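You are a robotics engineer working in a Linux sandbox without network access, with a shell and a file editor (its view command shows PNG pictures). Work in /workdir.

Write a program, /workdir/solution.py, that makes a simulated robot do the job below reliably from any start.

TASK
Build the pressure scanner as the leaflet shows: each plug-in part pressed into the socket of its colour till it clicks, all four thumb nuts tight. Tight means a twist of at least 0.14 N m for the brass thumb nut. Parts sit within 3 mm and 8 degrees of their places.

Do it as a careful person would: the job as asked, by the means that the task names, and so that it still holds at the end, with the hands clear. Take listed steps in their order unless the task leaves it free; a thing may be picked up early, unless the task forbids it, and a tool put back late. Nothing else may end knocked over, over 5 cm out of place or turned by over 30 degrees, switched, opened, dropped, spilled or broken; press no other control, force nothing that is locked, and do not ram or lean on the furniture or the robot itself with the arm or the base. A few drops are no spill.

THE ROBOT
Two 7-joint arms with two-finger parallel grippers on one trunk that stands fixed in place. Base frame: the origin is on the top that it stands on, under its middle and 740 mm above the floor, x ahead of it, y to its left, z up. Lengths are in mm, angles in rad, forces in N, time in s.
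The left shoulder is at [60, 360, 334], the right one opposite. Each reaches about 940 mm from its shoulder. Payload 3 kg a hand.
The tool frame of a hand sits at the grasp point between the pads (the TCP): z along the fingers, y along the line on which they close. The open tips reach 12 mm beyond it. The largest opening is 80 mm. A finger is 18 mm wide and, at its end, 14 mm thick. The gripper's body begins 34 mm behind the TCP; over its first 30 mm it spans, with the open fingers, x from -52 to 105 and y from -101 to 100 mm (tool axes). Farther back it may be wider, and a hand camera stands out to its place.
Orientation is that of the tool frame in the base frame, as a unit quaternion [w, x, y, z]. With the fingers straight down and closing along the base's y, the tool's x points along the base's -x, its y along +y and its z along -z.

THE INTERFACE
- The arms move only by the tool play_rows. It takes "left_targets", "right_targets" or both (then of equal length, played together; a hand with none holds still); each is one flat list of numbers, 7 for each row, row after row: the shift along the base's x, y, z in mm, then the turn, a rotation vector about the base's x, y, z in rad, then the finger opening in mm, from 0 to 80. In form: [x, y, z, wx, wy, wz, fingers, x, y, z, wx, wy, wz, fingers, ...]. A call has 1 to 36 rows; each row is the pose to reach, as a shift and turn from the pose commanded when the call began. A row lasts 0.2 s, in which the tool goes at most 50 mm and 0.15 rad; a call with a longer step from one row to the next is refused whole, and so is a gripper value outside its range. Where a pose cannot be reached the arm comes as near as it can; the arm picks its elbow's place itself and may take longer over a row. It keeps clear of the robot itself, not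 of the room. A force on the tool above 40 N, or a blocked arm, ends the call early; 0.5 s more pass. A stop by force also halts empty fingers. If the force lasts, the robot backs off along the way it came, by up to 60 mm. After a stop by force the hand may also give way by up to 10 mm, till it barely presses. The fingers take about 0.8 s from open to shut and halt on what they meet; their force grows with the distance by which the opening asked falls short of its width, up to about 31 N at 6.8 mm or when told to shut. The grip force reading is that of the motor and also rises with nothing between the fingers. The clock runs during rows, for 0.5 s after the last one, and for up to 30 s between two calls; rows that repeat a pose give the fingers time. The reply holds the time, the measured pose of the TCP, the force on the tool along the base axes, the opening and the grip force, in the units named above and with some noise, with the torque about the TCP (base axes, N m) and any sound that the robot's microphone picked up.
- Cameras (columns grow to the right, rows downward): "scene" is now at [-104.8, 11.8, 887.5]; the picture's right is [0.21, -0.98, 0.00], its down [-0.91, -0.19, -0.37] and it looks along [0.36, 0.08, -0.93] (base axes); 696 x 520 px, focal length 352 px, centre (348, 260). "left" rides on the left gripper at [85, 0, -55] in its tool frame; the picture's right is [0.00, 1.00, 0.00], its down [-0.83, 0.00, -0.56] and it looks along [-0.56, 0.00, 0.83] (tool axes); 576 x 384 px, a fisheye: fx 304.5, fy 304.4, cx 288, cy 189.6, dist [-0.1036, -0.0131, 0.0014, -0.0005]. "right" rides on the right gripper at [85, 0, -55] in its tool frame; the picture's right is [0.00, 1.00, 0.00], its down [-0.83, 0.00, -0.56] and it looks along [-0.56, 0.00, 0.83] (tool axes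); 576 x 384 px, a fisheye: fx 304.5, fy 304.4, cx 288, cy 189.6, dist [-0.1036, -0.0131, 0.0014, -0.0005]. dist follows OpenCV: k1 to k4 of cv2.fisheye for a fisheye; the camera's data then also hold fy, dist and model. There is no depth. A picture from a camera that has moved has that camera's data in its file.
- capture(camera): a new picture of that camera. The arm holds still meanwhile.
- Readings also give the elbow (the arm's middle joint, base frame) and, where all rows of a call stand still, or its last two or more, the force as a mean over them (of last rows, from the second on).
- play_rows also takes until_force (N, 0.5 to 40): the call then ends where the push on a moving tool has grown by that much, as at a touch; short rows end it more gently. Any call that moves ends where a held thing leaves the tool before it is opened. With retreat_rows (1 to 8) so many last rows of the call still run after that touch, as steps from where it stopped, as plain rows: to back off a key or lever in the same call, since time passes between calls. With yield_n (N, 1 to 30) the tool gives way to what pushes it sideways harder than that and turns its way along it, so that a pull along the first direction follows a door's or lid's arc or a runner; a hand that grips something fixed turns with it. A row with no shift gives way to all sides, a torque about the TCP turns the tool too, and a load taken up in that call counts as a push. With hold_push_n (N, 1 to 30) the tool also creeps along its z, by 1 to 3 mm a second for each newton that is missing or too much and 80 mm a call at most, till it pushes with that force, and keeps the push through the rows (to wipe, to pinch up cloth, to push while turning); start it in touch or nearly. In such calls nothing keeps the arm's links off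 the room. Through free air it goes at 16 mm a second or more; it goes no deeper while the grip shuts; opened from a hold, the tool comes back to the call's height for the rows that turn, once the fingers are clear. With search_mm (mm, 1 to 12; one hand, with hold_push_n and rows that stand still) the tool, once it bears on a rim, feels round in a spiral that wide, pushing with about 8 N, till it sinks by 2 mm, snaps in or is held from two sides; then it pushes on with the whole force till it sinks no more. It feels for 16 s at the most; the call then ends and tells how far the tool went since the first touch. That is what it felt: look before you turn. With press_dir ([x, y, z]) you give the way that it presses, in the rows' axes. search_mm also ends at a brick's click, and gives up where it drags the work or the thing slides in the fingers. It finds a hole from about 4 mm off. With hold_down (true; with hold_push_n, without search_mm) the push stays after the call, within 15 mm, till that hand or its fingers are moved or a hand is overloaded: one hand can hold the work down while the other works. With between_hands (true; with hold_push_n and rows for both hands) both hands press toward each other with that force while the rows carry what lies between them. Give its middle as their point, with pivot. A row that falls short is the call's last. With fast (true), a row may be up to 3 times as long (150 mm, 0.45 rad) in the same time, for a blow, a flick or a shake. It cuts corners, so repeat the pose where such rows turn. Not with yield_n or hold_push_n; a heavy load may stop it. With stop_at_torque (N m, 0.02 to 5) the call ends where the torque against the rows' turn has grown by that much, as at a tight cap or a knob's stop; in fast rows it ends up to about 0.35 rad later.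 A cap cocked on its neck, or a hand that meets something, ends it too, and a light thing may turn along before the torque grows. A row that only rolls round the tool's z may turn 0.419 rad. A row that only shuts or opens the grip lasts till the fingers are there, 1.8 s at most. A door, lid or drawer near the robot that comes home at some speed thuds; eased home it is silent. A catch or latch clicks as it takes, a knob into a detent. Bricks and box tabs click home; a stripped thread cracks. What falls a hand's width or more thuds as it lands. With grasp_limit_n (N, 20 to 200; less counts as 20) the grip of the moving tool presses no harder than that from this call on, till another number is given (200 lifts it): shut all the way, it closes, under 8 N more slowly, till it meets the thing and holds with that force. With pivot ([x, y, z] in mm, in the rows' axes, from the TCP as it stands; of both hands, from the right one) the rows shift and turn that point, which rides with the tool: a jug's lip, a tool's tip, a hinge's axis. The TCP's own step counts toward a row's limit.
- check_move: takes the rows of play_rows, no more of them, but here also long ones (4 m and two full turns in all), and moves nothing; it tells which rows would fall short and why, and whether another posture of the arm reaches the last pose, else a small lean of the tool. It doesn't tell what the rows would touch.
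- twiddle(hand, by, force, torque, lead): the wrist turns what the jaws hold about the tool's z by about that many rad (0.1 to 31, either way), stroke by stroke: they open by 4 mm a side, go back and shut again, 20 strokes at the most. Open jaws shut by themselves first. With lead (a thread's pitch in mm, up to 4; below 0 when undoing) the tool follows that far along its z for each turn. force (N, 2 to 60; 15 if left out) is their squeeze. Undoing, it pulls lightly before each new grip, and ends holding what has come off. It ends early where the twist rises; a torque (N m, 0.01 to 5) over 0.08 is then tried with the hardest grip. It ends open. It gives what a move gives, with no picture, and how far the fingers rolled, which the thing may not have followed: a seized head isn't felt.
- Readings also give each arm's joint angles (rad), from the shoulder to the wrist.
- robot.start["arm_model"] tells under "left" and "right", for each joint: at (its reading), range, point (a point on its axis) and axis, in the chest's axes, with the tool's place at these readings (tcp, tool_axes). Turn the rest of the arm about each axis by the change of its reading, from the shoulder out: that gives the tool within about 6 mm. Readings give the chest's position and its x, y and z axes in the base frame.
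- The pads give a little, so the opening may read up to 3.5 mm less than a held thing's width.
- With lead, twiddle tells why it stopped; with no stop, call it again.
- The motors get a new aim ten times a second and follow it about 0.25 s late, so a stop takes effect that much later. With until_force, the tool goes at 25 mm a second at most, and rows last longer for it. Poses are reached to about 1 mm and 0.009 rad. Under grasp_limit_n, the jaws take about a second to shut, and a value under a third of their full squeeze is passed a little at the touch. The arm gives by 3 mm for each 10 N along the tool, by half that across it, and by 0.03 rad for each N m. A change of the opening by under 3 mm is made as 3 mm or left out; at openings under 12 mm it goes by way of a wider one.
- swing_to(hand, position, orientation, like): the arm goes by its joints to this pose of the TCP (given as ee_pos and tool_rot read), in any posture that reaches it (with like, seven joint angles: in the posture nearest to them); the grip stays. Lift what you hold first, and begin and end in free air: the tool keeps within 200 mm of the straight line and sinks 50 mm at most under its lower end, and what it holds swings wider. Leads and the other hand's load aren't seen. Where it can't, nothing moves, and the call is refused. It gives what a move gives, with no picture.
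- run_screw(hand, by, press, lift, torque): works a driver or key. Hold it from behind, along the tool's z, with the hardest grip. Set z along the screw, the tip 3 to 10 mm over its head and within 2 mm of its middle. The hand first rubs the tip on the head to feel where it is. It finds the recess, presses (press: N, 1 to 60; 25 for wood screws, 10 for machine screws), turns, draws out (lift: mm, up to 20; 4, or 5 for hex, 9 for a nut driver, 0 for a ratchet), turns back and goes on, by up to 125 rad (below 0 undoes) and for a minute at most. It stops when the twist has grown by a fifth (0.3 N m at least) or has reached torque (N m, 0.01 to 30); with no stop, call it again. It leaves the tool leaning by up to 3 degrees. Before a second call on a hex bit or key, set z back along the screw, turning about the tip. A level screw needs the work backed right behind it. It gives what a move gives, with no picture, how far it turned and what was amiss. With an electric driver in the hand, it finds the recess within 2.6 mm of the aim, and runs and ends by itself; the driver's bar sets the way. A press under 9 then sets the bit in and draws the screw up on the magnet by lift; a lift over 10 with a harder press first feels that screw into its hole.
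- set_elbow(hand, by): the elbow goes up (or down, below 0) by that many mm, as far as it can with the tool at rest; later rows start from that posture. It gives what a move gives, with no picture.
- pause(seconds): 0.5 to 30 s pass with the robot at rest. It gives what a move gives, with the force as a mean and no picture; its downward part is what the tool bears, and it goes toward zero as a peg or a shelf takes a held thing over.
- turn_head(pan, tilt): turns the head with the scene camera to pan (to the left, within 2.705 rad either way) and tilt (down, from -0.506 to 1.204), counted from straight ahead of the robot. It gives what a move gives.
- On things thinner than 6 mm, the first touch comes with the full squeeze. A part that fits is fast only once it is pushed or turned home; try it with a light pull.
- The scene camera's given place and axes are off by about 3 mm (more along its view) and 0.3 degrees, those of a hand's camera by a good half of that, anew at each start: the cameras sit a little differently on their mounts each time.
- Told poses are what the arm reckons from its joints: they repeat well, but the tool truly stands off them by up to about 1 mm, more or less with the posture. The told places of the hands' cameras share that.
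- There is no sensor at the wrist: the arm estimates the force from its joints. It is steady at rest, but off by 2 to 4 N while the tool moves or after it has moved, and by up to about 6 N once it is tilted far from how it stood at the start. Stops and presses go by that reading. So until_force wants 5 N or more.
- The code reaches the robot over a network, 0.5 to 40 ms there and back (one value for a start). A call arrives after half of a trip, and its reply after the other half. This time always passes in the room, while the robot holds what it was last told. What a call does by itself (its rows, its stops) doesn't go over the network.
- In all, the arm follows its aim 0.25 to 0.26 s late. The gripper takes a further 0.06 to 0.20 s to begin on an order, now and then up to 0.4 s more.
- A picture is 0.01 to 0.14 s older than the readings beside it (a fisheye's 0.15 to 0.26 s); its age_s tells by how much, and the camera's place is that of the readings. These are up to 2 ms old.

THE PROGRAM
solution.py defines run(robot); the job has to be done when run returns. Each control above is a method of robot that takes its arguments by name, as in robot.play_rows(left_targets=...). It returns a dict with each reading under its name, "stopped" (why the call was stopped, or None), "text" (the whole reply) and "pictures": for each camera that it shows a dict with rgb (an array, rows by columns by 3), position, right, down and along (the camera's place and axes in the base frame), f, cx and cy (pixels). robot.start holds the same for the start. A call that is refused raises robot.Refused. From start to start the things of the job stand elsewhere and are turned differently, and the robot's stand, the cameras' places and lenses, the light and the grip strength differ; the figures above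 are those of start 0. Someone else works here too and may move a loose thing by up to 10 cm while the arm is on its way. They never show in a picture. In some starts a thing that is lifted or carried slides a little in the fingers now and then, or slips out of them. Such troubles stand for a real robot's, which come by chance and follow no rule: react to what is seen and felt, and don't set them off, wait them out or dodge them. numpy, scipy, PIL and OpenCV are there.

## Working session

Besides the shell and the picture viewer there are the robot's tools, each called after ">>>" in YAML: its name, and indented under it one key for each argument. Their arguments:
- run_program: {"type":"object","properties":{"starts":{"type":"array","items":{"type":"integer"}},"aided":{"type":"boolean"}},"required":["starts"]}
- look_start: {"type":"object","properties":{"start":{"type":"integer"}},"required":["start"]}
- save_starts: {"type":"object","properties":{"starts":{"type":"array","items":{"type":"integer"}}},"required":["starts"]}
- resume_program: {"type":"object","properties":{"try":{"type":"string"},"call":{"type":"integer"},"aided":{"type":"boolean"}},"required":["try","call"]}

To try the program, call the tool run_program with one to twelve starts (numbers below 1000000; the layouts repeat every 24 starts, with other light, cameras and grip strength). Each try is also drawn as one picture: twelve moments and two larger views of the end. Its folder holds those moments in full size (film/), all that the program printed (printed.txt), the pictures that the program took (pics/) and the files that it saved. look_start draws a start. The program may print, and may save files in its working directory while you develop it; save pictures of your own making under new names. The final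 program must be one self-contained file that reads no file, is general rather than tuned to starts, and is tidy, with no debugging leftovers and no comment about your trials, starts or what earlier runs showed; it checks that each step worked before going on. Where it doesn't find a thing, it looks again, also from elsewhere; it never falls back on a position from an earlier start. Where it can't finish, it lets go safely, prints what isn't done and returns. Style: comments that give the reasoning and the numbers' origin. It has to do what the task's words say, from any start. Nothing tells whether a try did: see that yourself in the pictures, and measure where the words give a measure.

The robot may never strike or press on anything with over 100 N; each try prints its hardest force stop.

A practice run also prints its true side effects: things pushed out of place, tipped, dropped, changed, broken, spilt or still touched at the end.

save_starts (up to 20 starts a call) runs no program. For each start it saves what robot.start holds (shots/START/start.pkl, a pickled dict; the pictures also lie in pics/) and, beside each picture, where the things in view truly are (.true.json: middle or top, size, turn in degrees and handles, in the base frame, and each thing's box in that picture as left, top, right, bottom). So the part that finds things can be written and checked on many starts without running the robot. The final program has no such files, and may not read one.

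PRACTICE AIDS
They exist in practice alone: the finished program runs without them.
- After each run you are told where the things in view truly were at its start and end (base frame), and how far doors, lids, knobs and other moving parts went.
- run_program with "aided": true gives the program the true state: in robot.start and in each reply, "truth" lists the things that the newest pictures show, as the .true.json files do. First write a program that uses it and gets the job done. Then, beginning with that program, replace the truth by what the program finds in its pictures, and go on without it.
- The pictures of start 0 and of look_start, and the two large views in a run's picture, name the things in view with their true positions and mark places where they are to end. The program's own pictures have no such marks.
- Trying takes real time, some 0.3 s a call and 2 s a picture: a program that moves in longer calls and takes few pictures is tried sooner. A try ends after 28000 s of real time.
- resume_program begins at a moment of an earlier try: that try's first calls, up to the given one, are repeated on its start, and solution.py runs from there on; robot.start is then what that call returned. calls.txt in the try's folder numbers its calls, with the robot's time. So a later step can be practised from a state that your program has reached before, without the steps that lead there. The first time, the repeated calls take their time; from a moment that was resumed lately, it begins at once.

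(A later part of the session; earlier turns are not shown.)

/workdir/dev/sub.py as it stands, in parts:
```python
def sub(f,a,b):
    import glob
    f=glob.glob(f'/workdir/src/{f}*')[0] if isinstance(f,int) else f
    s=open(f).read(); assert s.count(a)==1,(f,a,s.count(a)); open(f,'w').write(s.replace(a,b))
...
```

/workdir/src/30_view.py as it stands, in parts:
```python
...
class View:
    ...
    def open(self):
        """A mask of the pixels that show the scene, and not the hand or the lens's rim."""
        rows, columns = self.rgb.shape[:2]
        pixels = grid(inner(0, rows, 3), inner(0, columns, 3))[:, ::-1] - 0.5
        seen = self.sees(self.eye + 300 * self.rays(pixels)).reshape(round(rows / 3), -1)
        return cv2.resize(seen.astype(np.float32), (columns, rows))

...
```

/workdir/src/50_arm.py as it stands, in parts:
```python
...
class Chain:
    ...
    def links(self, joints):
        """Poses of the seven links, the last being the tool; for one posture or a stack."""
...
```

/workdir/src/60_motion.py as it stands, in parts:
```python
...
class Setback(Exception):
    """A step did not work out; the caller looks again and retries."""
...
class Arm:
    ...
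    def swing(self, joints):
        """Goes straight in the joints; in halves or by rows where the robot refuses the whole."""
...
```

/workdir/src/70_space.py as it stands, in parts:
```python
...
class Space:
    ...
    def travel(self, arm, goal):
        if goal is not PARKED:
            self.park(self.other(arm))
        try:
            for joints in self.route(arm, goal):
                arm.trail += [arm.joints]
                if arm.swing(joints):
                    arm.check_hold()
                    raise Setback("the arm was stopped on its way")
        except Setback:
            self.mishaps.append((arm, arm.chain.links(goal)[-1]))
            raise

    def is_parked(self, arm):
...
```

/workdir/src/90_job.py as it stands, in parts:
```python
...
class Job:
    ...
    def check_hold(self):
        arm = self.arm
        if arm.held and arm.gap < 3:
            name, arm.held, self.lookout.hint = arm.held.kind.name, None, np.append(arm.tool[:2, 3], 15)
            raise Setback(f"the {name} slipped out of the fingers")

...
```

```bash
cd /workdir && cat src/60_motion.py src/75_lookout.py; cat dev/sub.py; cat dev/mk.sh
```

```text
# --------------------------------------------------------------------------------------- motion

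OPEN = 80
TOUCH = 6  # just above the 2 to 4 N by which a moving arm misjudges its force
GIVE = (0.15, 0.15, 0.3)  # mm for each newton, with the fingers pointing down
DOWN = np.diag([-1.0, 1.0, -1.0])


class Setback(Exception):
    """A step did not work out; the caller looks again and retries."""


class Cramped(Setback):
    """An arm has no room to go where it was wanted, and has stayed where it was."""


class Impasse(Exception):
    """The job cannot be finished."""


def hand_axes(yaw, pitch=0.0):
    """Fingers down, turned by yaw, then pitched about their closing line (camera going up)."""
    return rotation(np.multiply.outer(yaw, Z)) @ DOWN @ rotation(np.multiply.outer(pitch, Y))


class Link:
    """The calls to the robot, with its newest readings and the sounds heard so far."""

    def __init__(self, robot):
        self.robot, self.readings, self.sounds = robot, robot.start, []

    def call(self, control, **arguments):
        self.readings = getattr(self.robot, control)(**arguments)
        if self.readings.get("heard"):
            self.sounds.append(str(self.readings["heard"]))
        return self.readings["stopped"]


class Arm:
    """One arm with its hand and camera. Its moves return why they were stopped, or None."""

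    def __init__(self, link, side):
        self.link, self.side = link, side
        self.chain = Chain(link.readings["arm_model"][side], link.readings["chest position"])
        self.aim = self.tool  # the commanded pose, from which rows count
        self.opening = OPEN
        self.mount, self.table = np.eye(4), None  # what the first survey tells of its camera
        self.held = None  # the Grasp in which it holds a part
        self.trail = []  # the postures it has swung from

    def reading(self, name):
        return np.array(self.link.readings[f"{self.side}_{name}"], float)

    @property
    def tool(self):
        axes = Rotation.from_quat(np.roll(self.reading("tool_rot"), -1)).as_matrix()
        return pose_of(self.reading("ee_pos"), axes)

    @property
    def joints(self):
        return self.reading("joint angles")

    @property
    def gap(self):
        return float(self.reading("finger_gap"))

    @property
    def load(self):
        """Points of the held part in the tool frame."""
        return placed(self.held.hold, self.held.kind.shape.points[::9]) if self.held else np.zeros((0, 3))

    def _play(self, shift, turn, count, **options):
        rows = np.linspace(0, 1, count + 1)[1:, None] * np.concatenate([shift, turn])
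        targets = np.column_stack([rows, np.full(count, self.opening)]).ravel().tolist()
        stopped = self.link.call("play_rows", **{f"{self.side}_targets": targets}, **options)
        self.aim = nudged(self.aim, rows[-1])
        if stopped or distance(self.aim, self.tool) > 2:  # twice what the arm may miss a pose by
            self.aim = self.tool
        return stopped

    def move(self, goal, step=30, **options):
        """Goes straight to the pose, step mm a row."""
        shift, turn = goal[:3, 3] - self.aim[:3, 3], turn_between(self.aim, goal)
        count = math.ceil(max(np.linalg.norm(shift) / step, np.linalg.norm(turn) / 0.12, 1))
        return self._play(shift, turn, min(count, 36), **options)

    def feel(self, goal, step=1.5, force=TOUCH):
        """Goes slowly toward the pose till it touches something; returns by how much it is short."""
        way = unit(goal[:3, 3] - self.aim[:3, 3])
        self.move(goal, step, until_force=force)
        return float((goal[:3, 3] - self.tool[:3, 3]) @ way)

    def search(self, force):
        """Feels round for a hole while pressing down, then takes off what is left of the push."""
        self.stay(5, hold_push_n=force, press_dir=[0, 0, -1], search_mm=4)
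        if np.linalg.norm(self.reading("force")) > TOUCH:
            self._play(self.reading("force") * GIVE, np.zeros(3), 3)
            self.aim = self.tool

    def stay(self, rows=1, **options):
        return self._play(np.zeros(3), np.zeros(3), rows, **options)

    def roll(self, angle, step=0.4, **options):
        """Turns about the fingers' direction, clockwise as seen from the wrist."""
        return self._play(np.zeros(3), angle * self.aim[:3, 2], max(math.ceil(abs(angle) / step), 1), **options)

    def grip(self, opening, **options):
        self.opening = opening
        return self.stay(**options)

    def swing(self, joints):
        """Goes straight in the joints; in halves or by rows where the robot refuses the whole."""
        goal = self.chain.links(joints)[-1]
        orientation = np.roll(Rotation.from_matrix(goal[:3, :3]).as_quat(), 1)
        try:
            stopped = self.link.call("swing_to", hand=self.side, position=goal[:3, 3].tolist(),
                                     orientation=orientation.tolist(), like=joints.tolist())
        except self.link.robot.Refused:
            if distance(goal, self.aim) > 80 or np.linalg.norm(turn_between(goal, self.aim)) > 1:
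                return self.swing((self.joints + joints) / 2) or self.swing(joints)
            return self.move(goal, step=15) or (distance(goal, self.tool) > 5 and "it fell short") or None
        self.aim = self.tool if stopped else goal
        return stopped

    def look(self):
        time.sleep(0.5)  # the arm settles, and a fisheye's picture is up to 0.26 s old
        picture = self.link.robot.capture(camera=self.side)["pictures"][self.side]
        return View(picture, self.gap, self.mount, self.table)


# ------------------------------------------------------------------------------- looking around

# From 410 mm up, above the leaflet, these views overlap on all of the table that the arms reach.
SURVEY = {"right": [(170, -520), (430, -420), (430, -120), (170, -170)],
          "left": [(400, 400), (430, 130), (170, 170)]}
PLUMB = 0.6  # the hand's pitch at which its camera looks straight down
STRAY = 130  # a part may have been moved by 10 cm, or have tumbled about as far


class Lookout:
    """Finds things with the hand cameras."""

    def __init__(self, space):
        self.space = space
        self.overview = []  # the views of the last survey
        self.work = BASE  # the base with all that is built on it
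        self.loose_boards = [SENSOR_BOARD, LOGGER_BOARD]
        self.hint = None  # where the wanted part was last seen or let go
        self.emptied = []  # where parts were taken from since the survey
        self.duds = []  # (name, place) where such a part was sought in vain

    def look_at(self, target, reach, pitches, arms=None, yaws=circle(16), away_from=None):
        """A view of the target from that far off, best with the first of the hand's pitches."""
        yaw, pitch, stretch = grid(yaws, pitches, [1, 1.4]).T
        axes = hand_axes(yaw, pitch)
        eyes = target - reach * stretch[:, None] * (axes @ CAMERA[:3, 2])
        costs = 2 * np.abs(pitch - pitches[0]) + 6 * (stretch - 1)
        if away_from is not None:
            costs += 30 * np.maximum(unit(eyes - target) @ unit(away_from - target) - 0.83, 0)
        sight = np.linspace(target, eyes, 12)[4:]
        costs[np.minimum(self.space.distance(sight), body_distance(sight)).min(0) < 10] = np.inf
        tools = pose_of(eyes - axes @ CAMERA[:3, 3], axes)
        return self.space.go_to_best(arms or self.space.arms, tools, costs)[0].look()

    def first_survey(self):
        """The same as survey, while the leaflet's place and the cameras' quirks are unknown."""
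        self.space.floor = 275  # the leaflet is 265 high
        for arm in self.space.arms:
            arm.move(shifted(arm.aim, max(340 - arm.aim[2, 3], 0) * Z))
            arm.move(shifted(arm.aim, min(540 - arm.aim[0, 3], 0) * X))  # away from the wall
        self.survey(np.zeros(3), [-0.3, 0, 0.3])
        self.space.floor = CLUTTER

    def survey(self, offset, yaws):
        """Looks over the whole table and places the large things."""
        overview = []
        for arm in self.space.arms:
            views = [self.look_at([x, y, 0] + offset, 410, [PLUMB], [arm], yaws) for x, y in SURVEY[arm.side]]
            if arm.table is None:
                arm.mount, arm.table = find_mount(views), table_tone(views)
                for view in views:
                    view.pose, view.table = view.told @ arm.mount, arm.table
            overview += views
        self.overview, self.emptied = overview, []
        self.space.things["leaflet"] = LEAFLET, find_leaflet(overview)
        self.space.things["room"] = ROOM, pose_of(find_corner(overview))
        for kind in [self.work, *self.loose_boards]:
            self.place_large(kind, overview, (0, -500), (650, 500))
        if BASE.name not in self.space.things:
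            raise Setback("the base is not to be seen")

    @property
    def base_pose(self):
        return self.space.things[BASE.name][1]

    def track(self, shape, view):
        """Notes the base's pose if the view shows this shape of it about where it was; tells if so."""
        match = found_again(shape, self.base_pose, view, LEVEL)
        if match.edges < 0.3 or match.fit < 0.18:  # chance gives a quarter of the edges at most
            return False
        self.space.things[BASE.name] = self.work.shape, level_pose(match.pose[:3, 3] * [1, 1, 0], yaw_of(match.pose))
        return True

    def place_large(self, kind, views, low, high):
        """Seeks the base or a board between two corners and notes its pose; tells if it did."""
        places, clearness = spots(kind, views, self.space.things_but(kind.name), low, high, [12, 40])
        for place in places[np.argsort(-clearness)[:3]]:
            match = locate(kind, sorted(views, key=lambda view: np.linalg.norm(view.eye - place))[:3], place)
            if match.quality > kind.least:
                self.space.things[kind.name] = kind.shape, match.pose
                return True
        return False

    def candidates(self, kind, views, low, high, heights, near=None):
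        """Spots of the kind, the likeliest first."""
        places, clearness = spots(kind, views, self.space.things_but(kind.name), low, high, heights)
        ours = np.all([thing_distance(places, *self.space.things[name]) > 0 for name in ("leaflet", "room")], 0)
        places, clearness = places[ours], clearness[ours]
        for name, dud in self.duds:
            clearness -= 0.25 * (name == kind.name) * (np.linalg.norm((places - dud)[:, :2], axis=1) < 12)
        if near is not None:
            clearness -= np.minimum(np.linalg.norm((places - near)[:, :2], axis=1) / 100, 0.3)
        return list(places[np.argsort(-clearness)])

    def inspect(self, kind, spot, hinted):
        """Looks closely, from two sides, for a part at or near a spot; returns its Match or None."""
        reach = 230 if kind.large else 185
        # A part on the work does not stand out against its like there, so it is sought right at the spot.
        on_work = [spot] * bool(hinted and self.space.distance(spot[None], kind.name)[0] < 15)
        for _ in range(2):
            aim, above = spot, self.look_at(spot, reach, [PLUMB, 0.3, 0.9, 0])
            around = on_work + self.candidates(kind, [above], spot - STRAY, spot + STRAY, [spot[2]], spot)
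            if not around:
                self.duds.append((kind.name, aim))
                return None
            spot = around[0]
            if np.linalg.norm(spot - aim) < 40:
                break
            self.duds.append((kind.name, aim))
        views = [above, self.look_at(spot, reach - 20, [0, 0.3, PLUMB, 0.9], away_from=above.eye)]
        span = 4 * kind.patch
        for place in on_work + self.candidates(kind, views, spot - span, spot + span, spread(6, 72, 6), spot)[:2]:
            match = locate(kind, views, place)
            core = placed(match.pose, np.add([kind.pinch], (4.5, 0, -3)))  # inside it, clear of any bore
            if match.quality > kind.least and self.space.distance(core, kind.name)[0] > 0.5:
                return match
        self.duds.append((kind.name, spot))
        return None

    def leads(self, kind, hint):
        """Where to look for a part: where it was last, then where one survey after another shows its like."""
        if hint is not None:
            yield from (hint, hint)  # it may be moved even while it is looked at
        for effort in range(hint is not None, 4):
            if effort:
                self.survey(40 * rotation(2.1 * effort * Z)[1], circle(16))
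            far, right = self.space.things["room"][1][:2, 3]
            corners = (far - TABLE_DEPTH, right + 6), (far - 6, 1000)
            places = self.candidates(kind, self.overview, *corners, [12, 20, 45][:2 + effort % 2])
            yield from [place for place in places
                        if all(np.linalg.norm((place - gone)[:2]) > 12 for gone in self.emptied)][:3 + 2 * effort]

    def find(self, kind):
        """The Match of a loose part of this kind."""
        hint, self.hint = self.hint, None
        for place in self.leads(kind, hint):
            try:
                match = self.inspect(kind, place, place is hint)
            except Cramped:
                self.duds.append((kind.name, place))
                continue
            if match:
                self.hint = centre_of(kind, match.pose)
                return match
        raise Impasse(f"no {kind.name} is to be found")
def sub(f,a,b):
    import glob
    f=glob.glob(f'/workdir/src/{f}*')[0] if isinstance(f,int) else f
    s=open(f).read(); assert s.count(a)==1,(f,a,s.count(a)); open(f,'w').write(s.replace(a,b))
def between(f,a,b,new):
    """Replaces from the start of a up to the start of b (or the end)."""
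    import glob
    f=glob.glob(f'/workdir/src/{f}*')[0] if isinstance(f,int) else f
    s=open(f).read(); assert s.count(a)==1,(f,a,s.count(a)); i=s.index(a); k=s.index(b,i+1) if b else len(s); open(f,'w').write(s[:i]+new+s[k:])
cd /workdir; cat src/*.py dev/hooks.py > solution.py; for l in "$@"; do echo "$l" >> solution.py; done; python3 -c "import solution" && rm -f log.txt
```

```bash
cd /workdir && python3 - <<'E'
exec(open('dev/sub.py').read())
sub(70,'''                if arm.swing(joints):
                    arm.check_hold()
                    raise Setback("the arm was stopped on its way")
        except Setback:
            self.mishaps.append((arm, arm.chain.links(goal)[-1]))
            raise
''','''                if arm.swing(joints):
                    raise Setback("the load fell on the way" if arm.lost_load else "the arm was stopped on its way")
        except Setback:
            if not arm.lost_load:
                self.mishaps.append((arm, arm.chain.links(goal)[-1]))
            raise
''')
sub(60,'''    @property
    def load(self):
''','''    @property
    def lost_load(self):
        return bool(self.held) and self.gap < 3

    @property
    def load(self):
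''')
sub(90,"if arm.held and arm.gap < 3:","if arm.lost_load:")
E
sh dev/mk.sh; cat dev/hooks.py; cat src/80_grasp.py
```

```text
# ---- development hooks
import pickle, traceback
np.set_printoptions(precision=1, suppress=True, linewidth=200)
_L = open('log.txt', 'w'); _S = {'n': 0, 'calls': 0, 'job': None}
def log(*a):
    j = _S['job']; print(f"{j.link.readings['time'] if j else 0:6.1f} c{_S['calls']}", *a, file=_L, flush=True)
def fp(P): return f"{P[:3,3]} yaw {math.degrees(yaw_of(P)):.0f} tilt {math.degrees(math.acos(np.clip(P[2,2],-1,1))):.1f}"
def wrap(owner, name, after=None, before=None):
    f = globals()[name] if owner is None else getattr(owner, name)
    def g(*a, **k):
        if before: before(*a, **k)
        try: r = f(*a, **k)
        except Exception as e:
            if not getattr(e, 'logged', 0): e.logged = 1; log('!!', name, type(e).__name__, str(e)[:200])
            raise
        if after: after(r, *a, **k)
        return r
    globals().__setitem__(name, g) if owner is None else setattr(owner, name, g)
def _call(r, link, control, **k):
    _S['calls'] += 1; R = link.readings; side = k.get('hand') or ('left' if 'left_targets' in k else 'right')
    o = {a: b for a, b in k.items() if a in ('until_force', 'hold_push_n', 'search_mm', 'stop_at_torque')}
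    log('   .', control[:5], side[0], np.array(R[side + '_ee_pos']), 'F', np.array(R[side + '_force']), 'gap', R[side + '_finger_gap'], o or '', r and 'STOP ' + str(r)[:110] or '', R.get('heard') and 'HEARD ' + str(R['heard']) or '')
wrap(Link, 'call', _call)
_vi = View.__init__
def _init(self, picture, gap, *a): _vi(self, picture, gap, *a); self.raw = picture, gap
View.__init__ = _init
def _look(v, arm):
    _S['calls'] += 1; _S['n'] += 1; v.n = _S['n']; j = _S['job']
    pickle.dump(dict(picture=v.raw[0], gap=v.raw[1], side=arm.side, mount=arm.mount, table=arm.table, truth=_S.get('truth'), done=len(STEPS)-len(j.to_do), joints={a.side: a.joints for a in j.space.arms},
                     things={k: p for k, (s, p) in j.space.things.items()}, hold=arm.held and arm.held.hold), open(f'v{v.n:03d}.pkl', 'wb'))
    log('  view', v.n, arm.side, v.eye)
wrap(Arm, 'look', _look)
wrap(Job, '__init__', lambda r, j, robot: _S.update(job=j))
wrap(None, 'rest_fit', lambda m, k, g, vs: log('  fit', k.name, [v.n for v in vs], f'q{m.quality:.2f} e{m.edges:.2f} c{m.colours:.2f}', fp(m.pose), _err(k, m.pose)))
def _err(k, P):
    t = _true(k, P); return f"ERR {centre_of(k, P) - t['centre']} tilt {t['tilt']}" if t else ''
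wrap(None, 'choose_grasp', lambda r, *a: log('GRASP', r[1].side, f'cost {r[0].cost:.1f} square {r[0].square} lay {r[0].pitch:.2f} open {r[0].opening}', fp(a[2].pose @ inverse(r[0].hold)), 'room', a[0].arm_clearance(r[1], r[2][None])))
wrap(Job, 'install', before=lambda j, k, p: log('STEP', len(STEPS) - len(j.to_do), k.name, p))
_M = []
def _q(m): return f'f{m.fit:.2f} e{m.edges:.2f} c{m.colours:.2f}'
def _best(ms): return max(ms, key=lambda m: m.fit)
def _matched(r, m, shape, guess, views, spreads, *a, **k):
    import sys; f = sys._getframe(2); fn = f.f_code.co_qualname
    if fn == 'Job.see_hold': _M.clear()
    _M.append(m); j = _S['job']
    if fn.startswith('Job.see_hold') and len(_M) == 7: _hold(views[0], j)
    if fn.startswith('Job.shows_fitted'): log('  seated', _q(m), fp(inverse(guess) @ m.pose))
    del _M[:-8]
wrap(Match, '__init__', _matched)
wrap(None, 'found_again', lambda b, s, g, v, sp: log('  work', _q(b), fp(b.pose), _err(BASE, b.pose)) if sp is LEVEL else log('  hover', _q(b), (b.pose - g)[:3, 3], _err(_S['job'].to_do[0][0], b.pose)))
wrap(Job, 'see_work')
def _true(kind, pose):
    c = centre_of(kind, pose); T = [t for t in _S.get('truth') or [] if kind.name.split()[0] in t['name']]
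    return min(T, key=lambda t: np.linalg.norm(t['centre'] - c)) if T else None
def _hold(v, j):
    k, h = j.arm.held.kind, j.arm.held.hold
    def d(m): P = inverse(v.tool) @ m.pose; return f"{_q(m)} {(P @ np.append(k.pinch,1) - h @ np.append(k.pinch,1))[:3]} {np.degrees(turn_between(h, P))[1]:.0f}"
    t = _true(k, v.tool @ h)
    log('  hold', d(_M[0]), '| slid', d(_best(_M[1:])), t and f"TRUE {(t['centre'] - centre_of(k, v.tool @ h)) @ v.tool[:3, :3]} tilt {t['tilt']}")
wrap(Job, 'see_hold')
wrap(Job, 'insert', lambda r, j, k, t, d: log('  INSERTED off', j.arm.tool[:3, 3] - t[:3, 3]), lambda j, k, t, d: log('  insert at', fp(t)))
for _n in ('pick', 'lay_down', 'fit', 'tighten', 'check_fitted', 'line_up'): wrap(Job, _n)
def _nut(j):
    t = _true(NUT, shifted(j.arm.tool, -6 * Z)); return t and (t['centre'], t['yaw'])
wrap(Job, 'is_tight', lambda r, j: _S.setdefault('tw', []).append(f"{j.wound:.0f}:{'T' if r else '-'}F{j.arm.reading('finger_force'):.0f}"))
wrap(Job, 'tighten', lambda r, j, p: log('  TIGHT', *_S.pop('tw'), (_true(NUT, j.seat(p)) or {}).get('centre')))
wrap(Job, 'see_grip', lambda r, j: log('  grip', j.arm.gap, j.arm.reading('finger_force'), _q(_best(_M[-3:])), (j.arm.held.hold - _S['h'])[:3, 3]), lambda j: _S.update(h=j.arm.held.hold))
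def _state(r, j, *a):
    pickle.dump(dict(left=len(j.to_do) - 1, base=j.lookout.base_pose), open('state.pkl', 'wb')); log('DONE', a[0].name)
wrap(Job, 'add_to_work', _state)
_run = run
SKIP = 0
def run(robot):
    cap = robot.capture
    class R:
        def __getattr__(self, n): return getattr(robot, n)
        def capture(self, **k):
            r = cap(**k); _S['truth'] = r.get('truth'); return r
    if SKIP:
        def skip(r, j, robot):
            j.space.things['base'] = BASE.shape, pose_of([2000, 0, 0])
            for _ in range(SKIP): j.add_to_work(*j.to_do.pop(0))
        wrap(Job, '__init__', skip)
    try: _run(R())
    except Exception: log(traceback.format_exc()); raise
    log('END')
_print = print
def print(*a, **k):
    if 'file' in k: return _print(*a, **k)
    log('PRINT', *a)
    if a != _S.get('last'): _print(*a)
    _S['last'] = a


# ------------------------------------------------------------------------------------- grasping

PINCH = 6  # the pads bear best this far beyond the TCP
RISE = 50  # the hand hovers this far above a grasp, which lifts a part over the CLUTTER
# Near the table the hand pitches only so far, before its camera or its other side touches.
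LOWEST_PITCH, HIGHEST_PITCH = -0.56, 0.86
PITCHES = (0, 0.22, -0.22, 0.45, -0.4, 0.65, LOWEST_PITCH, HIGHEST_PITCH)
ROCKING = 0.2  # a part let go this far from upright rocks onto its foot; it topples from 0.38 on
RELEASE = 13  # the fingers open by this much to let a part settle on the table
DETOUR = 6  # the cost of having to lay a part down and grip it again


class Grasp(typing.NamedTuple):
    kind: Kind
    hold: np.ndarray  # the part's pose in the tool frame
    width: float
    opening: float
    pitch: float  # the hand's pitch for laying the part down, as nearly upright as may be
    square: bool  # whether the part can be fitted as it is held
    cost: float


def grasps(kind, pose):
    """The ways to grip a part at this pose, the plainest first, without regard to what is near."""
    upright = pose[2, 2] > 0.9
    headings = circle(kind.turns if kind.round and upright else 4).reshape(2, -1).T.ravel()  # in opposite pairs
    sides = [(hand_axes(heading), kind.widths[int(abs(math.cos(heading)) > 0.5)], kind.pinch) for heading in headings]
    if not upright:  # it may also be taken by its ends, though only to move it
        sides += [(rotation(turn * math.pi / 2 * X), kind.shape.bounds[1, 2], kind.shape.middle) for turn in (-1, 1)]
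    spare = 5 if kind.large else 8  # a finger just fits between a board's chip and its sockets
    found = []
    for axes, width, pinch in sides:
        heights = (pose[:3, :3] @ axes)[2]
        if not width or abs(heights[1]) > 0.75:
            continue
        by_ends = abs(axes[2, 1]) > 0.5
        for lean in PITCHES:
            pitch = lean if upright else math.remainder(lean + math.atan2(-heights[0], -heights[2]), 2 * math.pi)
            # Laid down, it is so many quarter turns from upright; the fewer the better.
            quarters = [round(pitch / (math.pi / 2))]
            if not by_ends:
                quarters += [k for k in (-1, 0, 1)
                             if LOWEST_PITCH - ROCKING < pitch - k * math.pi / 2 < HIGHEST_PITCH + ROCKING]
            left = min(quarters, key=abs)
            laying = np.clip(pitch - left * math.pi / 2, LOWEST_PITCH, HIGHEST_PITCH)
            square = upright and lean == 0
            cost = 2 * abs(lean) + DETOUR * (0 if square else 2.2 if by_ends else 1 + abs(left))
            tool = off_table(pose @ pose_of(pinch, axes @ rotation(pitch * Y)) @ pose_of(-PINCH * Z), width + spare)
            found.append(Grasp(kind, inverse(tool) @ pose, width, width + spare, laying, square, cost))
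    return sorted(found, key=lambda grasp: grasp.cost)


def off_table(tools, opening):
    """Tool poses, raised where need be to keep the hand just clear of the table."""
    return shifted(tools, np.maximum(1.5 - placed(tools, hand_points(opening))[..., 2:].min(-2), 0) * Z)


def variants(grasp, pose):
    """A grasp and its kin that may get by what is near: skewed, higher, to one side or less wide open."""
    kind, tool = grasp.kind, pose @ inverse(grasp.hold)
    corners = grid(*min(kind.shape.solids, key=lambda box: box_distance(kind.pinch - 2 * Z, *box)).T)
    tips = placed(tool, grid([-9, 9], [-grasp.width / 2, grasp.width / 2], [TIP]))
    overlap = placed(pose, corners)[:, 2].max() - tips[:, 2].min()
    changes = grid([0], [0], [0, -4, 4], [0])
    if not kind.large:
        skews = [] if kind.round and pose[2, 2] > 0.9 else [-0.5, -0.25, 0.25, 0.5, 0.75]
        changes = np.vstack([grid([0], [0, 3, 6, 10], [0, -4, 4], [0, 3]), grid(skews, [0, 6], [0], [0])])
    for skew, rise, slide, less in changes[overlap - changes[:, 1] >= 4.4]:  # the pads need that much of it
        shift = rise * Z + slide * unit(np.cross(tool[:3, 1], Z))
        hold = inverse(nudged(tool, np.append(shift, skew * Z), PINCH * Z)) @ pose
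        cost = grasp.cost + 0.3 * rise + 0.3 * abs(slide) + 0.2 * less
        if skew:
            yield grasp._replace(hold=hold, opening=2 * np.abs(placed(hold, corners)[:, 1]).max() + 8, square=False,
                                 cost=cost + 2 + 2 * abs(skew) + DETOUR * grasp.square)
        else:
            yield grasp._replace(hold=hold, opening=grasp.opening - less, cost=cost)


class Clutter:
    """Tells from pictures where a hand would meet the small things on the table.

    What is seen against the bare table is free air, and so is what lies above the foam or a rail
    against which it is seen. Things of known shape are left out: they are avoided by that shape.
    """

    UNSEEN = 1e4

    def __init__(self, views, things):
        self.views, self.ceilings = views, []
        for view in views:
            shades = view.shades
            ceiling = np.select([shades["table"] > 0.5, shades["pink"] > 0.3, shades["black"] > 0.1],
                                [0, 12.5, 14.5], CLUTTER).astype(np.float32)
            ceiling = cv2.morphologyEx(ceiling, cv2.MORPH_OPEN, np.ones((3, 3)))  # rims mix two shades
            ceiling = np.dstack([ceiling, cv2.dilate(ceiling, np.ones((7, 7)))])
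            for shape, pose in things:
                paint(ceiling, view, pose, shape.solids, (self.UNSEEN, self.UNSEEN))
            ceiling[view.open < 1] = self.UNSEEN
            self.ceilings.append(ceiling)

    def cost(self, hands):
        """For each set of points: a high cost for those in something, a low one for those close by."""
        low = hands[..., 2] < CLUTTER
        ceiling = np.min([sample(ceiling, view.project(hands[low]).round())
                          for view, ceiling in zip(self.views, self.ceilings)], 0)
        depth = np.zeros(low.shape + (2,))
        depth[low] = np.clip((ceiling - hands[low][:, 2:]) / 4, 0, 1) * (ceiling < self.UNSEEN)
        return np.sqrt(depth.sum(1)) @ [2.5, 0.4]


def hands_at(tools, openings):
    closed, per_mm = hand_points(0), hand_points(1) - hand_points(0)
    return placed(tools, closed + np.multiply.outer(openings, per_mm))


def over_posts(kind, seat):
    """The shift that lifts a part from its seat clear over the posts; a board's end may dip."""
    return (POST_TOP + 14 + 20 * kind.large - seat[2, 3]) * Z


def fittings(space, grasp, seat, arm=None):
    """The tool poses that put a part held like this on its seat, and their costs for hand and arm."""
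    tools = seat @ level_pose(0 * Z, circle(grasp.kind.turns)) @ inverse(grasp.hold)
    hands = hands_at(tools, grasp.width + 5)
    costs = tightness(space.distance(hands).min(1), 0, 6) / 2
    costs += tightness(space.distance(hands, BASE.name).min(1), 3, 25)
    if arm:
        costs += space.descent(arm, shifted(tools, over_posts(grasp.kind, seat)), tools)[1]
    return tools, costs


def quarter_of(grasp):
    return round(yaw_of(grasp.hold) / (math.pi / 2)) % 4


def choose_grasp(space, kind, match, seat):
    """The best Grasp for a part, with the arm for it and that arm's posture above the part."""
    options = [variant for grasp in grasps(kind, match.pose) for variant in variants(grasp, match.pose)]
    options.sort(key=lambda grasp: grasp.cost)
    clutter = Clutter(match.views, [(kind.shape, match.pose), *space.things_but("room")])
    # How hard it is to fit the part, for each arm and each side from which the hand holds it.
    square = {quarter_of(grasp): grasp for grasp in grasps(kind, np.eye(4)) if grasp.square}
    onward = {(arm, quarter): fittings(space, grasp, seat, arm)[1].min()
              for arm in space.arms for quarter, grasp in square.items()}
    if min(onward.values()) == np.inf:
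        raise Impasse(f"no hand can get at the place of the {kind.name}")

    best = (np.inf,)
    for start in range(0, len(options), 100):
        batch = options[start:start + 100]
        if batch[0].cost + 1 > best[0]:
            break
        tools = match.pose @ inverse(np.array([grasp.hold for grasp in batch]))
        hands = hands_at(tools, np.array([grasp.opening for grasp in batch]))
        costs = np.array([grasp.cost for grasp in batch]) + clutter.cost(hands)
        # The fingers may come close to things; the rest of the hand is known less well.
        room = space.distance(hands, kind.name) * np.where(hand_points(0)[:, 2] > -10, 3, 1)
        costs += tightness(room.min(1), 2, 15)
        for arm in space.arms:
            joints, effort = space.descent(arm, above(tools, RISE), tools)
            total = costs + effort + space.is_parked(arm)
            for index in np.flatnonzero(total < best[0]):
                grasp, cost = batch[index], total[index]
                if grasp.square:
                    handicap = onward[arm, quarter_of(grasp)] - min(onward.values())
                    grasp = grasp._replace(square=handicap < 3)
                    cost += handicap if grasp.square else DETOUR
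                if cost < best[0]:
                    best = cost, grasp, arm, joints[index]
    if best[0] == np.inf:
        raise Setback(f"no hand can get at the {kind.name}")
    return best[1:]


def above(tools, height):
    """Tool poses raised as steeply as may be without moving the pads sideways."""
    closing = tools[..., :3, 1]
    return shifted(tools, height * unit(Z - closing[..., 2:] * closing))


def clear_places(lookout, kind, arms):
    """The forty best places on the bare table for the arms to hand a part on, and their costs."""
    space, views = lookout.space, lookout.overview
    xs, ys = np.arange(0, 640, 5), np.arange(-800, 600, 5)
    bare = plan_view(views, [view.shades["table"] for view in views], xs, ys, 5) > 0.6
    room = 5 * cv2.distanceTransform(np.pad(bare, 1).astype(np.uint8), cv2.DIST_L2, 5)[1:-1:6, 1:-1:6].ravel()
    places = grid(xs[::6], ys[::6], [0])
    room = np.minimum(room, space.distance(places)) - np.abs(kind.shape.bounds[:, :2]).max()
    headroom = np.minimum(body_distance(places), space.distance(places + 90 * Z))
    # A little chance keeps the same poor place from being chosen over and over.
    costs = tightness(room, 10, 70) + tightness(headroom, 30, 130) + 2 * RANDOM.random(len(places))
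    costs += np.linalg.norm(places - lookout.base_pose[:3, 3], axis=1) / 300
    for arm in arms:  # an arm is at its handiest some 450 mm from its shoulder
        costs += np.square((np.linalg.norm((places - arm.chain.shoulder)[:, :2], axis=1) - 450) / 180)
    best = np.argsort(costs)[:40]
    return places[best], costs[best]


def layings(lookout, arm, taker):
    """Tool poses that lay the held part where the taker can grip it better, and their costs."""
    grasp, kind, space = arm.held, arm.held.kind, lookout.space
    clutter = Clutter(lookout.overview, [])

    def effort(user, tools, opening):
        hands = hands_at(tools, opening)
        narrow = clutter.cost(hands) + tightness(space.distance(hands).min(1), 8, 30)
        return narrow + space.descent(user, shifted(tools, RISE * Z), tools)[1]

    places, costs = clear_places(lookout, kind, (arm, taker))
    turned_round = on_table(kind, pose_of(axes=hand_axes(circle(12), grasp.pitch) @ grasp.hold[:3, :3]))
    laid = shifted(turned_round, places[:, None]).reshape(-1, 4, 4)
    tools = off_table(laid @ inverse(grasp.hold), arm.gap + RELEASE)
    costs = np.repeat(costs, 12) + effort(arm, tools, arm.gap + RELEASE)
    best = np.argsort(costs)[:120]
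    resting = laid[best] @ inverse(laid[0]) @ on_table(kind, levelled(kind, laid[0]))
    onward = [later.cost + effort(user, resting @ inverse(later.hold), later.opening) + DETOUR * (user is not taker)
              for later in grasps(kind, resting[0])[:2] for user in space.arms]
    return tools[best], costs[best] + np.minimum(np.min(onward, 0), 5 * DETOUR)  # a poor place beats none
```

>>> run_program:
  starts: [9,15,22,17,21,3]
  aided: true

```text
start 9: the program ran to its end; ended at 1344 s after 762 calls; force stops 0; side effects: none; picture: runs/039_start9/film.png
truly, at the start (base frame, mm): scanner base middle [291.0, 15.0, 28.0], turned 93.0 degrees; sensor board middle [140.0, 153.0, 15.0], turned -112.0 degrees; logger board middle [423.0, 307.0, 6.0], turned 127.0 degrees; steel spacer middle [139.0, -224.0, 10.0], turned -22.0 degrees; steel spacer middle [337.0, -365.0, 10.0], turned -113.0 degrees; steel spacer middle [432.0, -162.0, 10.0], turned 102.0 degrees; steel spacer middle [431.0, -266.0, 10.0], turned -164.0 degrees; red pressure sensor middle [183.0, -59.0, 12.0], turned 7.0 degrees; yellow pressure sensor middle [116.0, -16.0, 12.0], turned -80.0 degrees; blue pressure sensor middle [370.0, -310.0, 12.0], turned 178.0 degrees; controller module middle [407.0, -89.0, 8.0], turned -9.0 degrees; terminal block middle [400.0, -200.0, 10.0], turned 46.0 degrees; brass thumb nut middle [96.0, -200.0, 6.0], turned 84.0 degrees; brass thumb nut middle [114.0, -162.0, 6.0], turned 13.0 degrees; brass thumb nut middle [414.0, -43.0, 6.0], turned -157.0 degrees; brass thumb nut middle [461.0, -335.0, 6.0], turned 147.0 degrees
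truly, at the end (base frame, mm): scanner base middle [291.0, 16.0, 28.0], turned 94.0 degrees; sensor board middle [290.0, 17.0, 28.0], turned 94.0 degrees; logger board middle [276.0, 15.0, 49.0], turned 94.0 degrees; steel spacer middle [304.0, -45.0, 33.0], turned -138.0 degrees; steel spacer middle [256.0, -48.0, 33.0], turned -110.0 degrees; red pressure sensor middle [326.0, -29.0, 37.0], turned 95.0 degrees; yellow pressure sensor middle [323.0, 3.0, 37.0], turned -85.0 degrees; blue pressure sensor middle [321.0, 35.0, 37.0], turned -85.0 degrees; white pressure sensor middle [318.0, 67.0, 37.0], turned -85.0 degrees; controller module middle [277.0, -1.0, 58.0], turned -86.0 degrees; terminal block middle [274.0, 39.0, 60.0], turned 94.0 degrees; brass thumb nut middle [304.0, -45.0, 51.0], turned -39.0 degrees; brass thumb nut middle [294.0, 79.0, 51.0], turned 27.0 degrees; brass thumb nut middle [256.0, -49.0, 51.0], turned 125.0 degrees; brass thumb nut middle [246.0, 75.0, 51.0], turned -179.0 degrees
Trying again: the white sensor is no longer where it was.
Trying again: the logger board is no longer where it was.
The pressure scanner is built.

start 15: the program ran to its end; ended at 1450 s after 791 calls; force stops 0; side effects: none; picture: runs/039_start15/film.png
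truly, at the start (base frame, mm): scanner base middle [250.0, -30.0, 28.0], turned -90.0 degrees; sensor board middle [94.0, 174.0, 14.0], turned -96.0 degrees; logger board middle [241.0, 300.0, 6.0], turned 173.0 degrees; steel spacer middle [392.0, 11.0, 10.0], turned -22.0 degrees; steel spacer middle [376.0, -179.0, 10.0], turned 49.0 degrees; steel spacer middle [109.0, -81.0, 10.0], turned -37.0 degrees; steel spacer middle [131.0, 45.0, 10.0], turned 143.0 degrees; red pressure sensor middle [-30.0, -204.0, 12.0], turned 76.0 degrees; yellow pressure sensor middle [135.0, -123.0, 12.0], turned 34.0 degrees; blue pressure sensor middle [356.0, -66.0, 12.0], turned 64.0 degrees; white pressure sensor middle [412.0, -357.0, 12.0], turned 78.0 degrees; controller module middle [163.0, -68.0, 8.0], turned 110.0 degrees; terminal block middle [177.0, -153.0, 10.0], turned 139.0 degrees; brass thumb nut middle [44.0, 214.0, 6.0], turned 138.0 degrees; brass thumb nut middle [395.0, -128.0, 6.0], turned 160.0 degrees; brass thumb nut middle [288.0, 98.0, 6.0], turned 143.0 degrees
truly, at the end (base frame, mm): scanner base middle [250.0, -25.0, 28.0], turned -93.0 degrees; sensor board middle [250.0, -25.0, 28.0], turned -94.0 degrees; logger board middle [266.0, -26.0, 49.0], turned -94.0 degrees; steel spacer middle [246.0, 37.0, 33.0], turned -24.0 degrees; steel spacer middle [239.0, -86.0, 33.0], turned 33.0 degrees; steel spacer middle [287.0, -89.0, 33.0], turned 50.0 degrees; steel spacer middle [294.0, 35.0, 33.0], turned 79.0 degrees; red pressure sensor middle [222.0, 25.0, 37.0], turned 86.0 degrees; yellow pressure sensor middle [219.0, -6.0, 37.0], turned 86.0 degrees; blue pressure sensor middle [217.0, -38.0, 37.0], turned 86.0 degrees; white pressure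 sensor middle [215.0, -70.0, 37.0], turned 86.0 degrees; controller module middle [267.0, -10.0, 58.0], turned 87.0 degrees; terminal block middle [265.0, -50.0, 60.0], turned 87.0 degrees; brass thumb nut middle [246.0, 37.0, 51.0], turned -113.0 degrees; brass thumb nut middle [287.0, -89.0, 51.0], turned 100.0 degrees; brass thumb nut middle [294.0, 35.0, 51.0], turned 104.0 degrees
Trying again: the logger board slipped out of the fingers.
The pressure scanner is built.

start 22: the simulator could not run this start; take another

start 17: the program ran to its end; ended at 311 s after 191 calls; force stops 0; side effects: none; picture: runs/039_start17/film.png
truly, at the start (base frame, mm): scanner base middle [247.0, 136.0, 28.0], turned 179.0 degrees; sensor board middle [211.0, 410.0, 18.0], turned -44.0 degrees; logger board middle [378.0, 351.0, 20.0], turned -92.0 degrees; steel spacer middle [504.0, -182.0, 10.0], turned -48.0 degrees; steel spacer middle [191.0, 10.0, 10.0], turned -168.0 degrees; steel spacer middle [391.0, -116.0, 10.0], turned -6.0 degrees; steel spacer middle [136.0, -210.0, 10.0], turned 157.0 degrees; red pressure sensor middle [404.0, -182.0, 12.0], turned 4.0 degrees; yellow pressure sensor middle [243.0, 31.0, 12.0], turned -19.0 degrees; blue pressure sensor middle [365.0, 25.0, 12.0], turned -72.0 degrees; white pressure sensor middle [309.0, -202.0, 12.0], turned 150.0 degrees; controller module middle [369.0, -226.0, 8.0], turned -153.0 degrees; terminal block middle [42.0, 126.0, 10.0], turned 162.0 degrees; brass thumb nut middle [373.0, 244.0, 6.0], turned -113.0 degrees; brass thumb nut middle [42.0, 77.0, 6.0], turned -102.0 degrees; brass thumb nut middle [114.0, 98.0, 6.0], turned -2.0 degrees
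truly, at the end (base frame, mm): scanner base middle [247.0, 136.0, 28.0], turned 179.0 degrees; sensor board middle [210.0, 410.0, 18.0], turned -44.0 degrees; logger board middle [378.0, 351.0, 20.0], turned -92.0 degrees; steel spacer middle [504.0, -182.0, 10.0], turned -48.0 degrees; steel spacer middle [191.0, 10.0, 10.0], turned -168.0 degrees; steel spacer middle [391.0, -116.0, 10.0], turned -6.0 degrees; steel spacer middle [136.0, -210.0, 10.0], turned 157.0 degrees; red pressure sensor middle [404.0, -182.0, 12.0], turned 4.0 degrees; yellow pressure sensor middle [243.0, 31.0, 12.0], turned -19.0 degrees; blue pressure sensor middle [365.0, 25.0, 12.0], turned -72.0 degrees; white pressure sensor middle [309.0, -202.0, 12.0], turned 150.0 degrees; controller module middle [369.0, -226.0, 8.0], turned -153.0 degrees; terminal block middle [42.0, 126.0, 10.0], turned 162.0 degrees; brass thumb nut middle [373.0, 244.0, 6.0], turned -113.0 degrees; brass thumb nut middle [42.0, 77.0, 6.0], turned -102.0 degrees; brass thumb nut middle [114.0, 98.0, 6.0], turned -2.0 degrees
Trying again: the fingers did not get down round the sensor board.
Trying again: the arm was stopped on its way.
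Trying again: the fingers did not get down round the sensor board.
Trying again: the arm was stopped on its way.
Trying again: the fingers did not get down round the sensor board.
Trying again: the arm was stopped on its way.
Trying again: the fingers did not get down round the sensor board.
Trying again: the arm was stopped on its way.
Stopped, as there were too many setbacks. Not done: sensor board, white sensor, blue sensor, yellow sensor, red sensor, spacer, spacer, spacer, spacer, logger board, thumb nut, thumb nut, thumb nut, thumb nut, terminal block, controller.

start 21: the program ran to its end; ended at 1101 s after 656 calls; force stops 0; side effects: none; picture: runs/039_start21/film.png
truly, at the start (base frame, mm): scanner base middle [326.0, -49.0, 28.0], turned -179.0 degrees; sensor board middle [182.0, 153.0, 19.0], turned -25.0 degrees; logger board middle [351.0, 232.0, 15.0], turned -114.0 degrees; steel spacer middle [197.0, -42.0, 10.0], turned 20.0 degrees; steel spacer middle [310.0, -143.0, 10.0], turned 45.0 degrees; steel spacer middle [408.0, -376.0, 10.0], turned -25.0 degrees; red pressure sensor middle [373.0, -151.0, 12.0], turned 179.0 degrees; yellow pressure sensor middle [392.0, -246.0, 12.0], turned 76.0 degrees; blue pressure sensor middle [202.0, -162.0, 12.0], turned 42.0 degrees; white pressure sensor middle [411.0, -308.0, 12.0], turned 3.0 degrees; controller module middle [446.0, -446.0, 8.0], turned 54.0 degrees; terminal block middle [329.0, -184.0, 10.0], turned 59.0 degrees; brass thumb nut middle [437.0, 114.0, 6.0], turned 79.0 degrees; brass thumb nut middle [336.0, 58.0, 6.0], turned 27.0 degrees; brass thumb nut middle [184.0, -85.0, 6.0], turned 15.0 degrees; brass thumb nut middle [430.0, -219.0, 6.0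], turned -108.0 degrees
truly, at the end (base frame, mm): scanner base middle [317.0, -46.0, 28.0], turned 180.0 degrees; sensor board middle [316.0, -46.0, 28.0], turned 180.0 degrees; logger board middle [318.0, -62.0, 49.0], turned 180.0 degrees; steel spacer middle [378.0, -38.0, 33.0], turned 5.0 degrees; steel spacer middle [255.0, -38.0, 33.0], turned -38.0 degrees; steel spacer middle [256.0, -86.0, 33.0], turned 25.0 degrees; steel spacer middle [379.0, -86.0, 33.0], turned 6.0 degrees; red pressure sensor middle [364.0, -14.0, 37.0], turned -180.0 degrees; yellow pressure sensor middle [332.0, -14.0, 37.0], turned -180.0 degrees; blue pressure sensor middle [300.0, -14.0, 37.0], turned 0.0 degrees; white pressure sensor middle [268.0, -13.0, 37.0], turned 180.0 degrees; controller module middle [334.0, -62.0, 58.0], turned 180.0 degrees; terminal block middle [294.0, -62.0, 60.0], turned 0.0 degrees; brass thumb nut middle [255.0, -38.0, 51.0], turned 0.0 degrees; brass thumb nut middle [379.0, -87.0, 51.0], turned -36.0 degrees; brass thumb nut middle [255.0, -86.0, 51.0], turned -14.0 degrees
Trying again: the logger board is no longer where it was.
The pressure scanner is built.

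start 3: the program ran to its end; ended at 1893 s after 1060 calls; force stops 0; side effects: none; picture: runs/039_start3/film.png
truly, at the start (base frame, mm): scanner base middle [300.0, -75.0, 28.0], turned -159.0 degrees; sensor board middle [139.0, 128.0, 15.0], turned -116.0 degrees; logger board middle [423.0, 216.0, 14.0], turned 9.0 degrees; steel spacer middle [464.0, -347.0, 10.0], turned -60.0 degrees; steel spacer middle [106.0, -165.0, 10.0], turned -78.0 degrees; steel spacer middle [197.0, -186.0, 10.0], turned -14.0 degrees; steel spacer middle [388.0, -326.0, 10.0], turned 32.0 degrees; red pressure sensor middle [473.0, -436.0, 12.0], turned -42.0 degrees; yellow pressure sensor middle [161.0, -220.0, 12.0], turned 176.0 degrees; blue pressure sensor middle [415.0, -381.0, 12.0], turned 20.0 degrees; white pressure sensor middle [71.0, -123.0, 12.0], turned -147.0 degrees; controller module middle [122.0, -89.0, 8.0], turned 51.0 degrees; terminal block middle [157.0, -40.0, 10.0], turned -103.0 degrees; brass thumb nut middle [212.0, 244.0, 6.0], turned -84.0 degrees; brass thumb nut middle [420.0, 38.0, 6.0], turned 64.0 degrees; brass thumb nut middle [318.0, -454.0, 6.0], turned -121.0 degrees
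truly, at the end (base frame, mm): scanner base middle [293.0, -77.0, 28.0], turned -159.0 degrees; sensor board middle [292.0, -77.0, 28.0], turned -159.0 degrees; logger board middle [299.0, -92.0, 49.0], turned -159.0 degrees; steel spacer middle [365.0, -92.0, 33.0], turned -4.0 degrees; steel spacer middle [250.0, -136.0, 33.0], turned 0.0 degrees; red pressure sensor middle [326.0, -29.0, 37.0], turned 21.0 degrees; yellow pressure sensor middle [296.0, -41.0, 37.0], turned -159.0 degrees; blue pressure sensor middle [266.0, -52.0, 37.0], turned 22.0 degrees; white pressure sensor middle [236.0, -64.0, 37.0], turned -159.0 degrees; controller module middle [314.0, -86.0, 58.0], turned 21.0 degrees; terminal block middle [277.0, -100.0, 60.0], turned 21.0 degrees; brass thumb nut middle [365.0, -92.0, 51.0], turned -161.0 degrees; brass thumb nut middle [250.0, -137.0, 51.0], turned -15.0 degrees; brass thumb nut middle [348.0, -47.0, 51.0], turned 32.0 degrees; brass thumb nut middle [233.0, -92.0, 51.0], turned 37.0 degrees
Trying again: the sensor board did not go home.
Trying again: the sensor board has shifted in the fingers.
Trying again: the arm was stopped on its way.
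Trying again: the load fell on the way.
Trying again: the fingers did not get down round the yellow sensor.
Trying again: the spacer has shifted in the fingers.
Trying again: the load fell on the way.
Trying again: the thumb nut slipped out of the fingers.
Trying again: the load fell on the way.
Trying again: the terminal block has shifted in the fingers.
Trying again: the terminal block cannot be fitted as it is held.
Trying again: the terminal block has shifted in the fingers.
Trying again: the terminal block cannot be fitted as it is held.
Trying again: the terminal block did not go home.
The pressure scanner is built.
```

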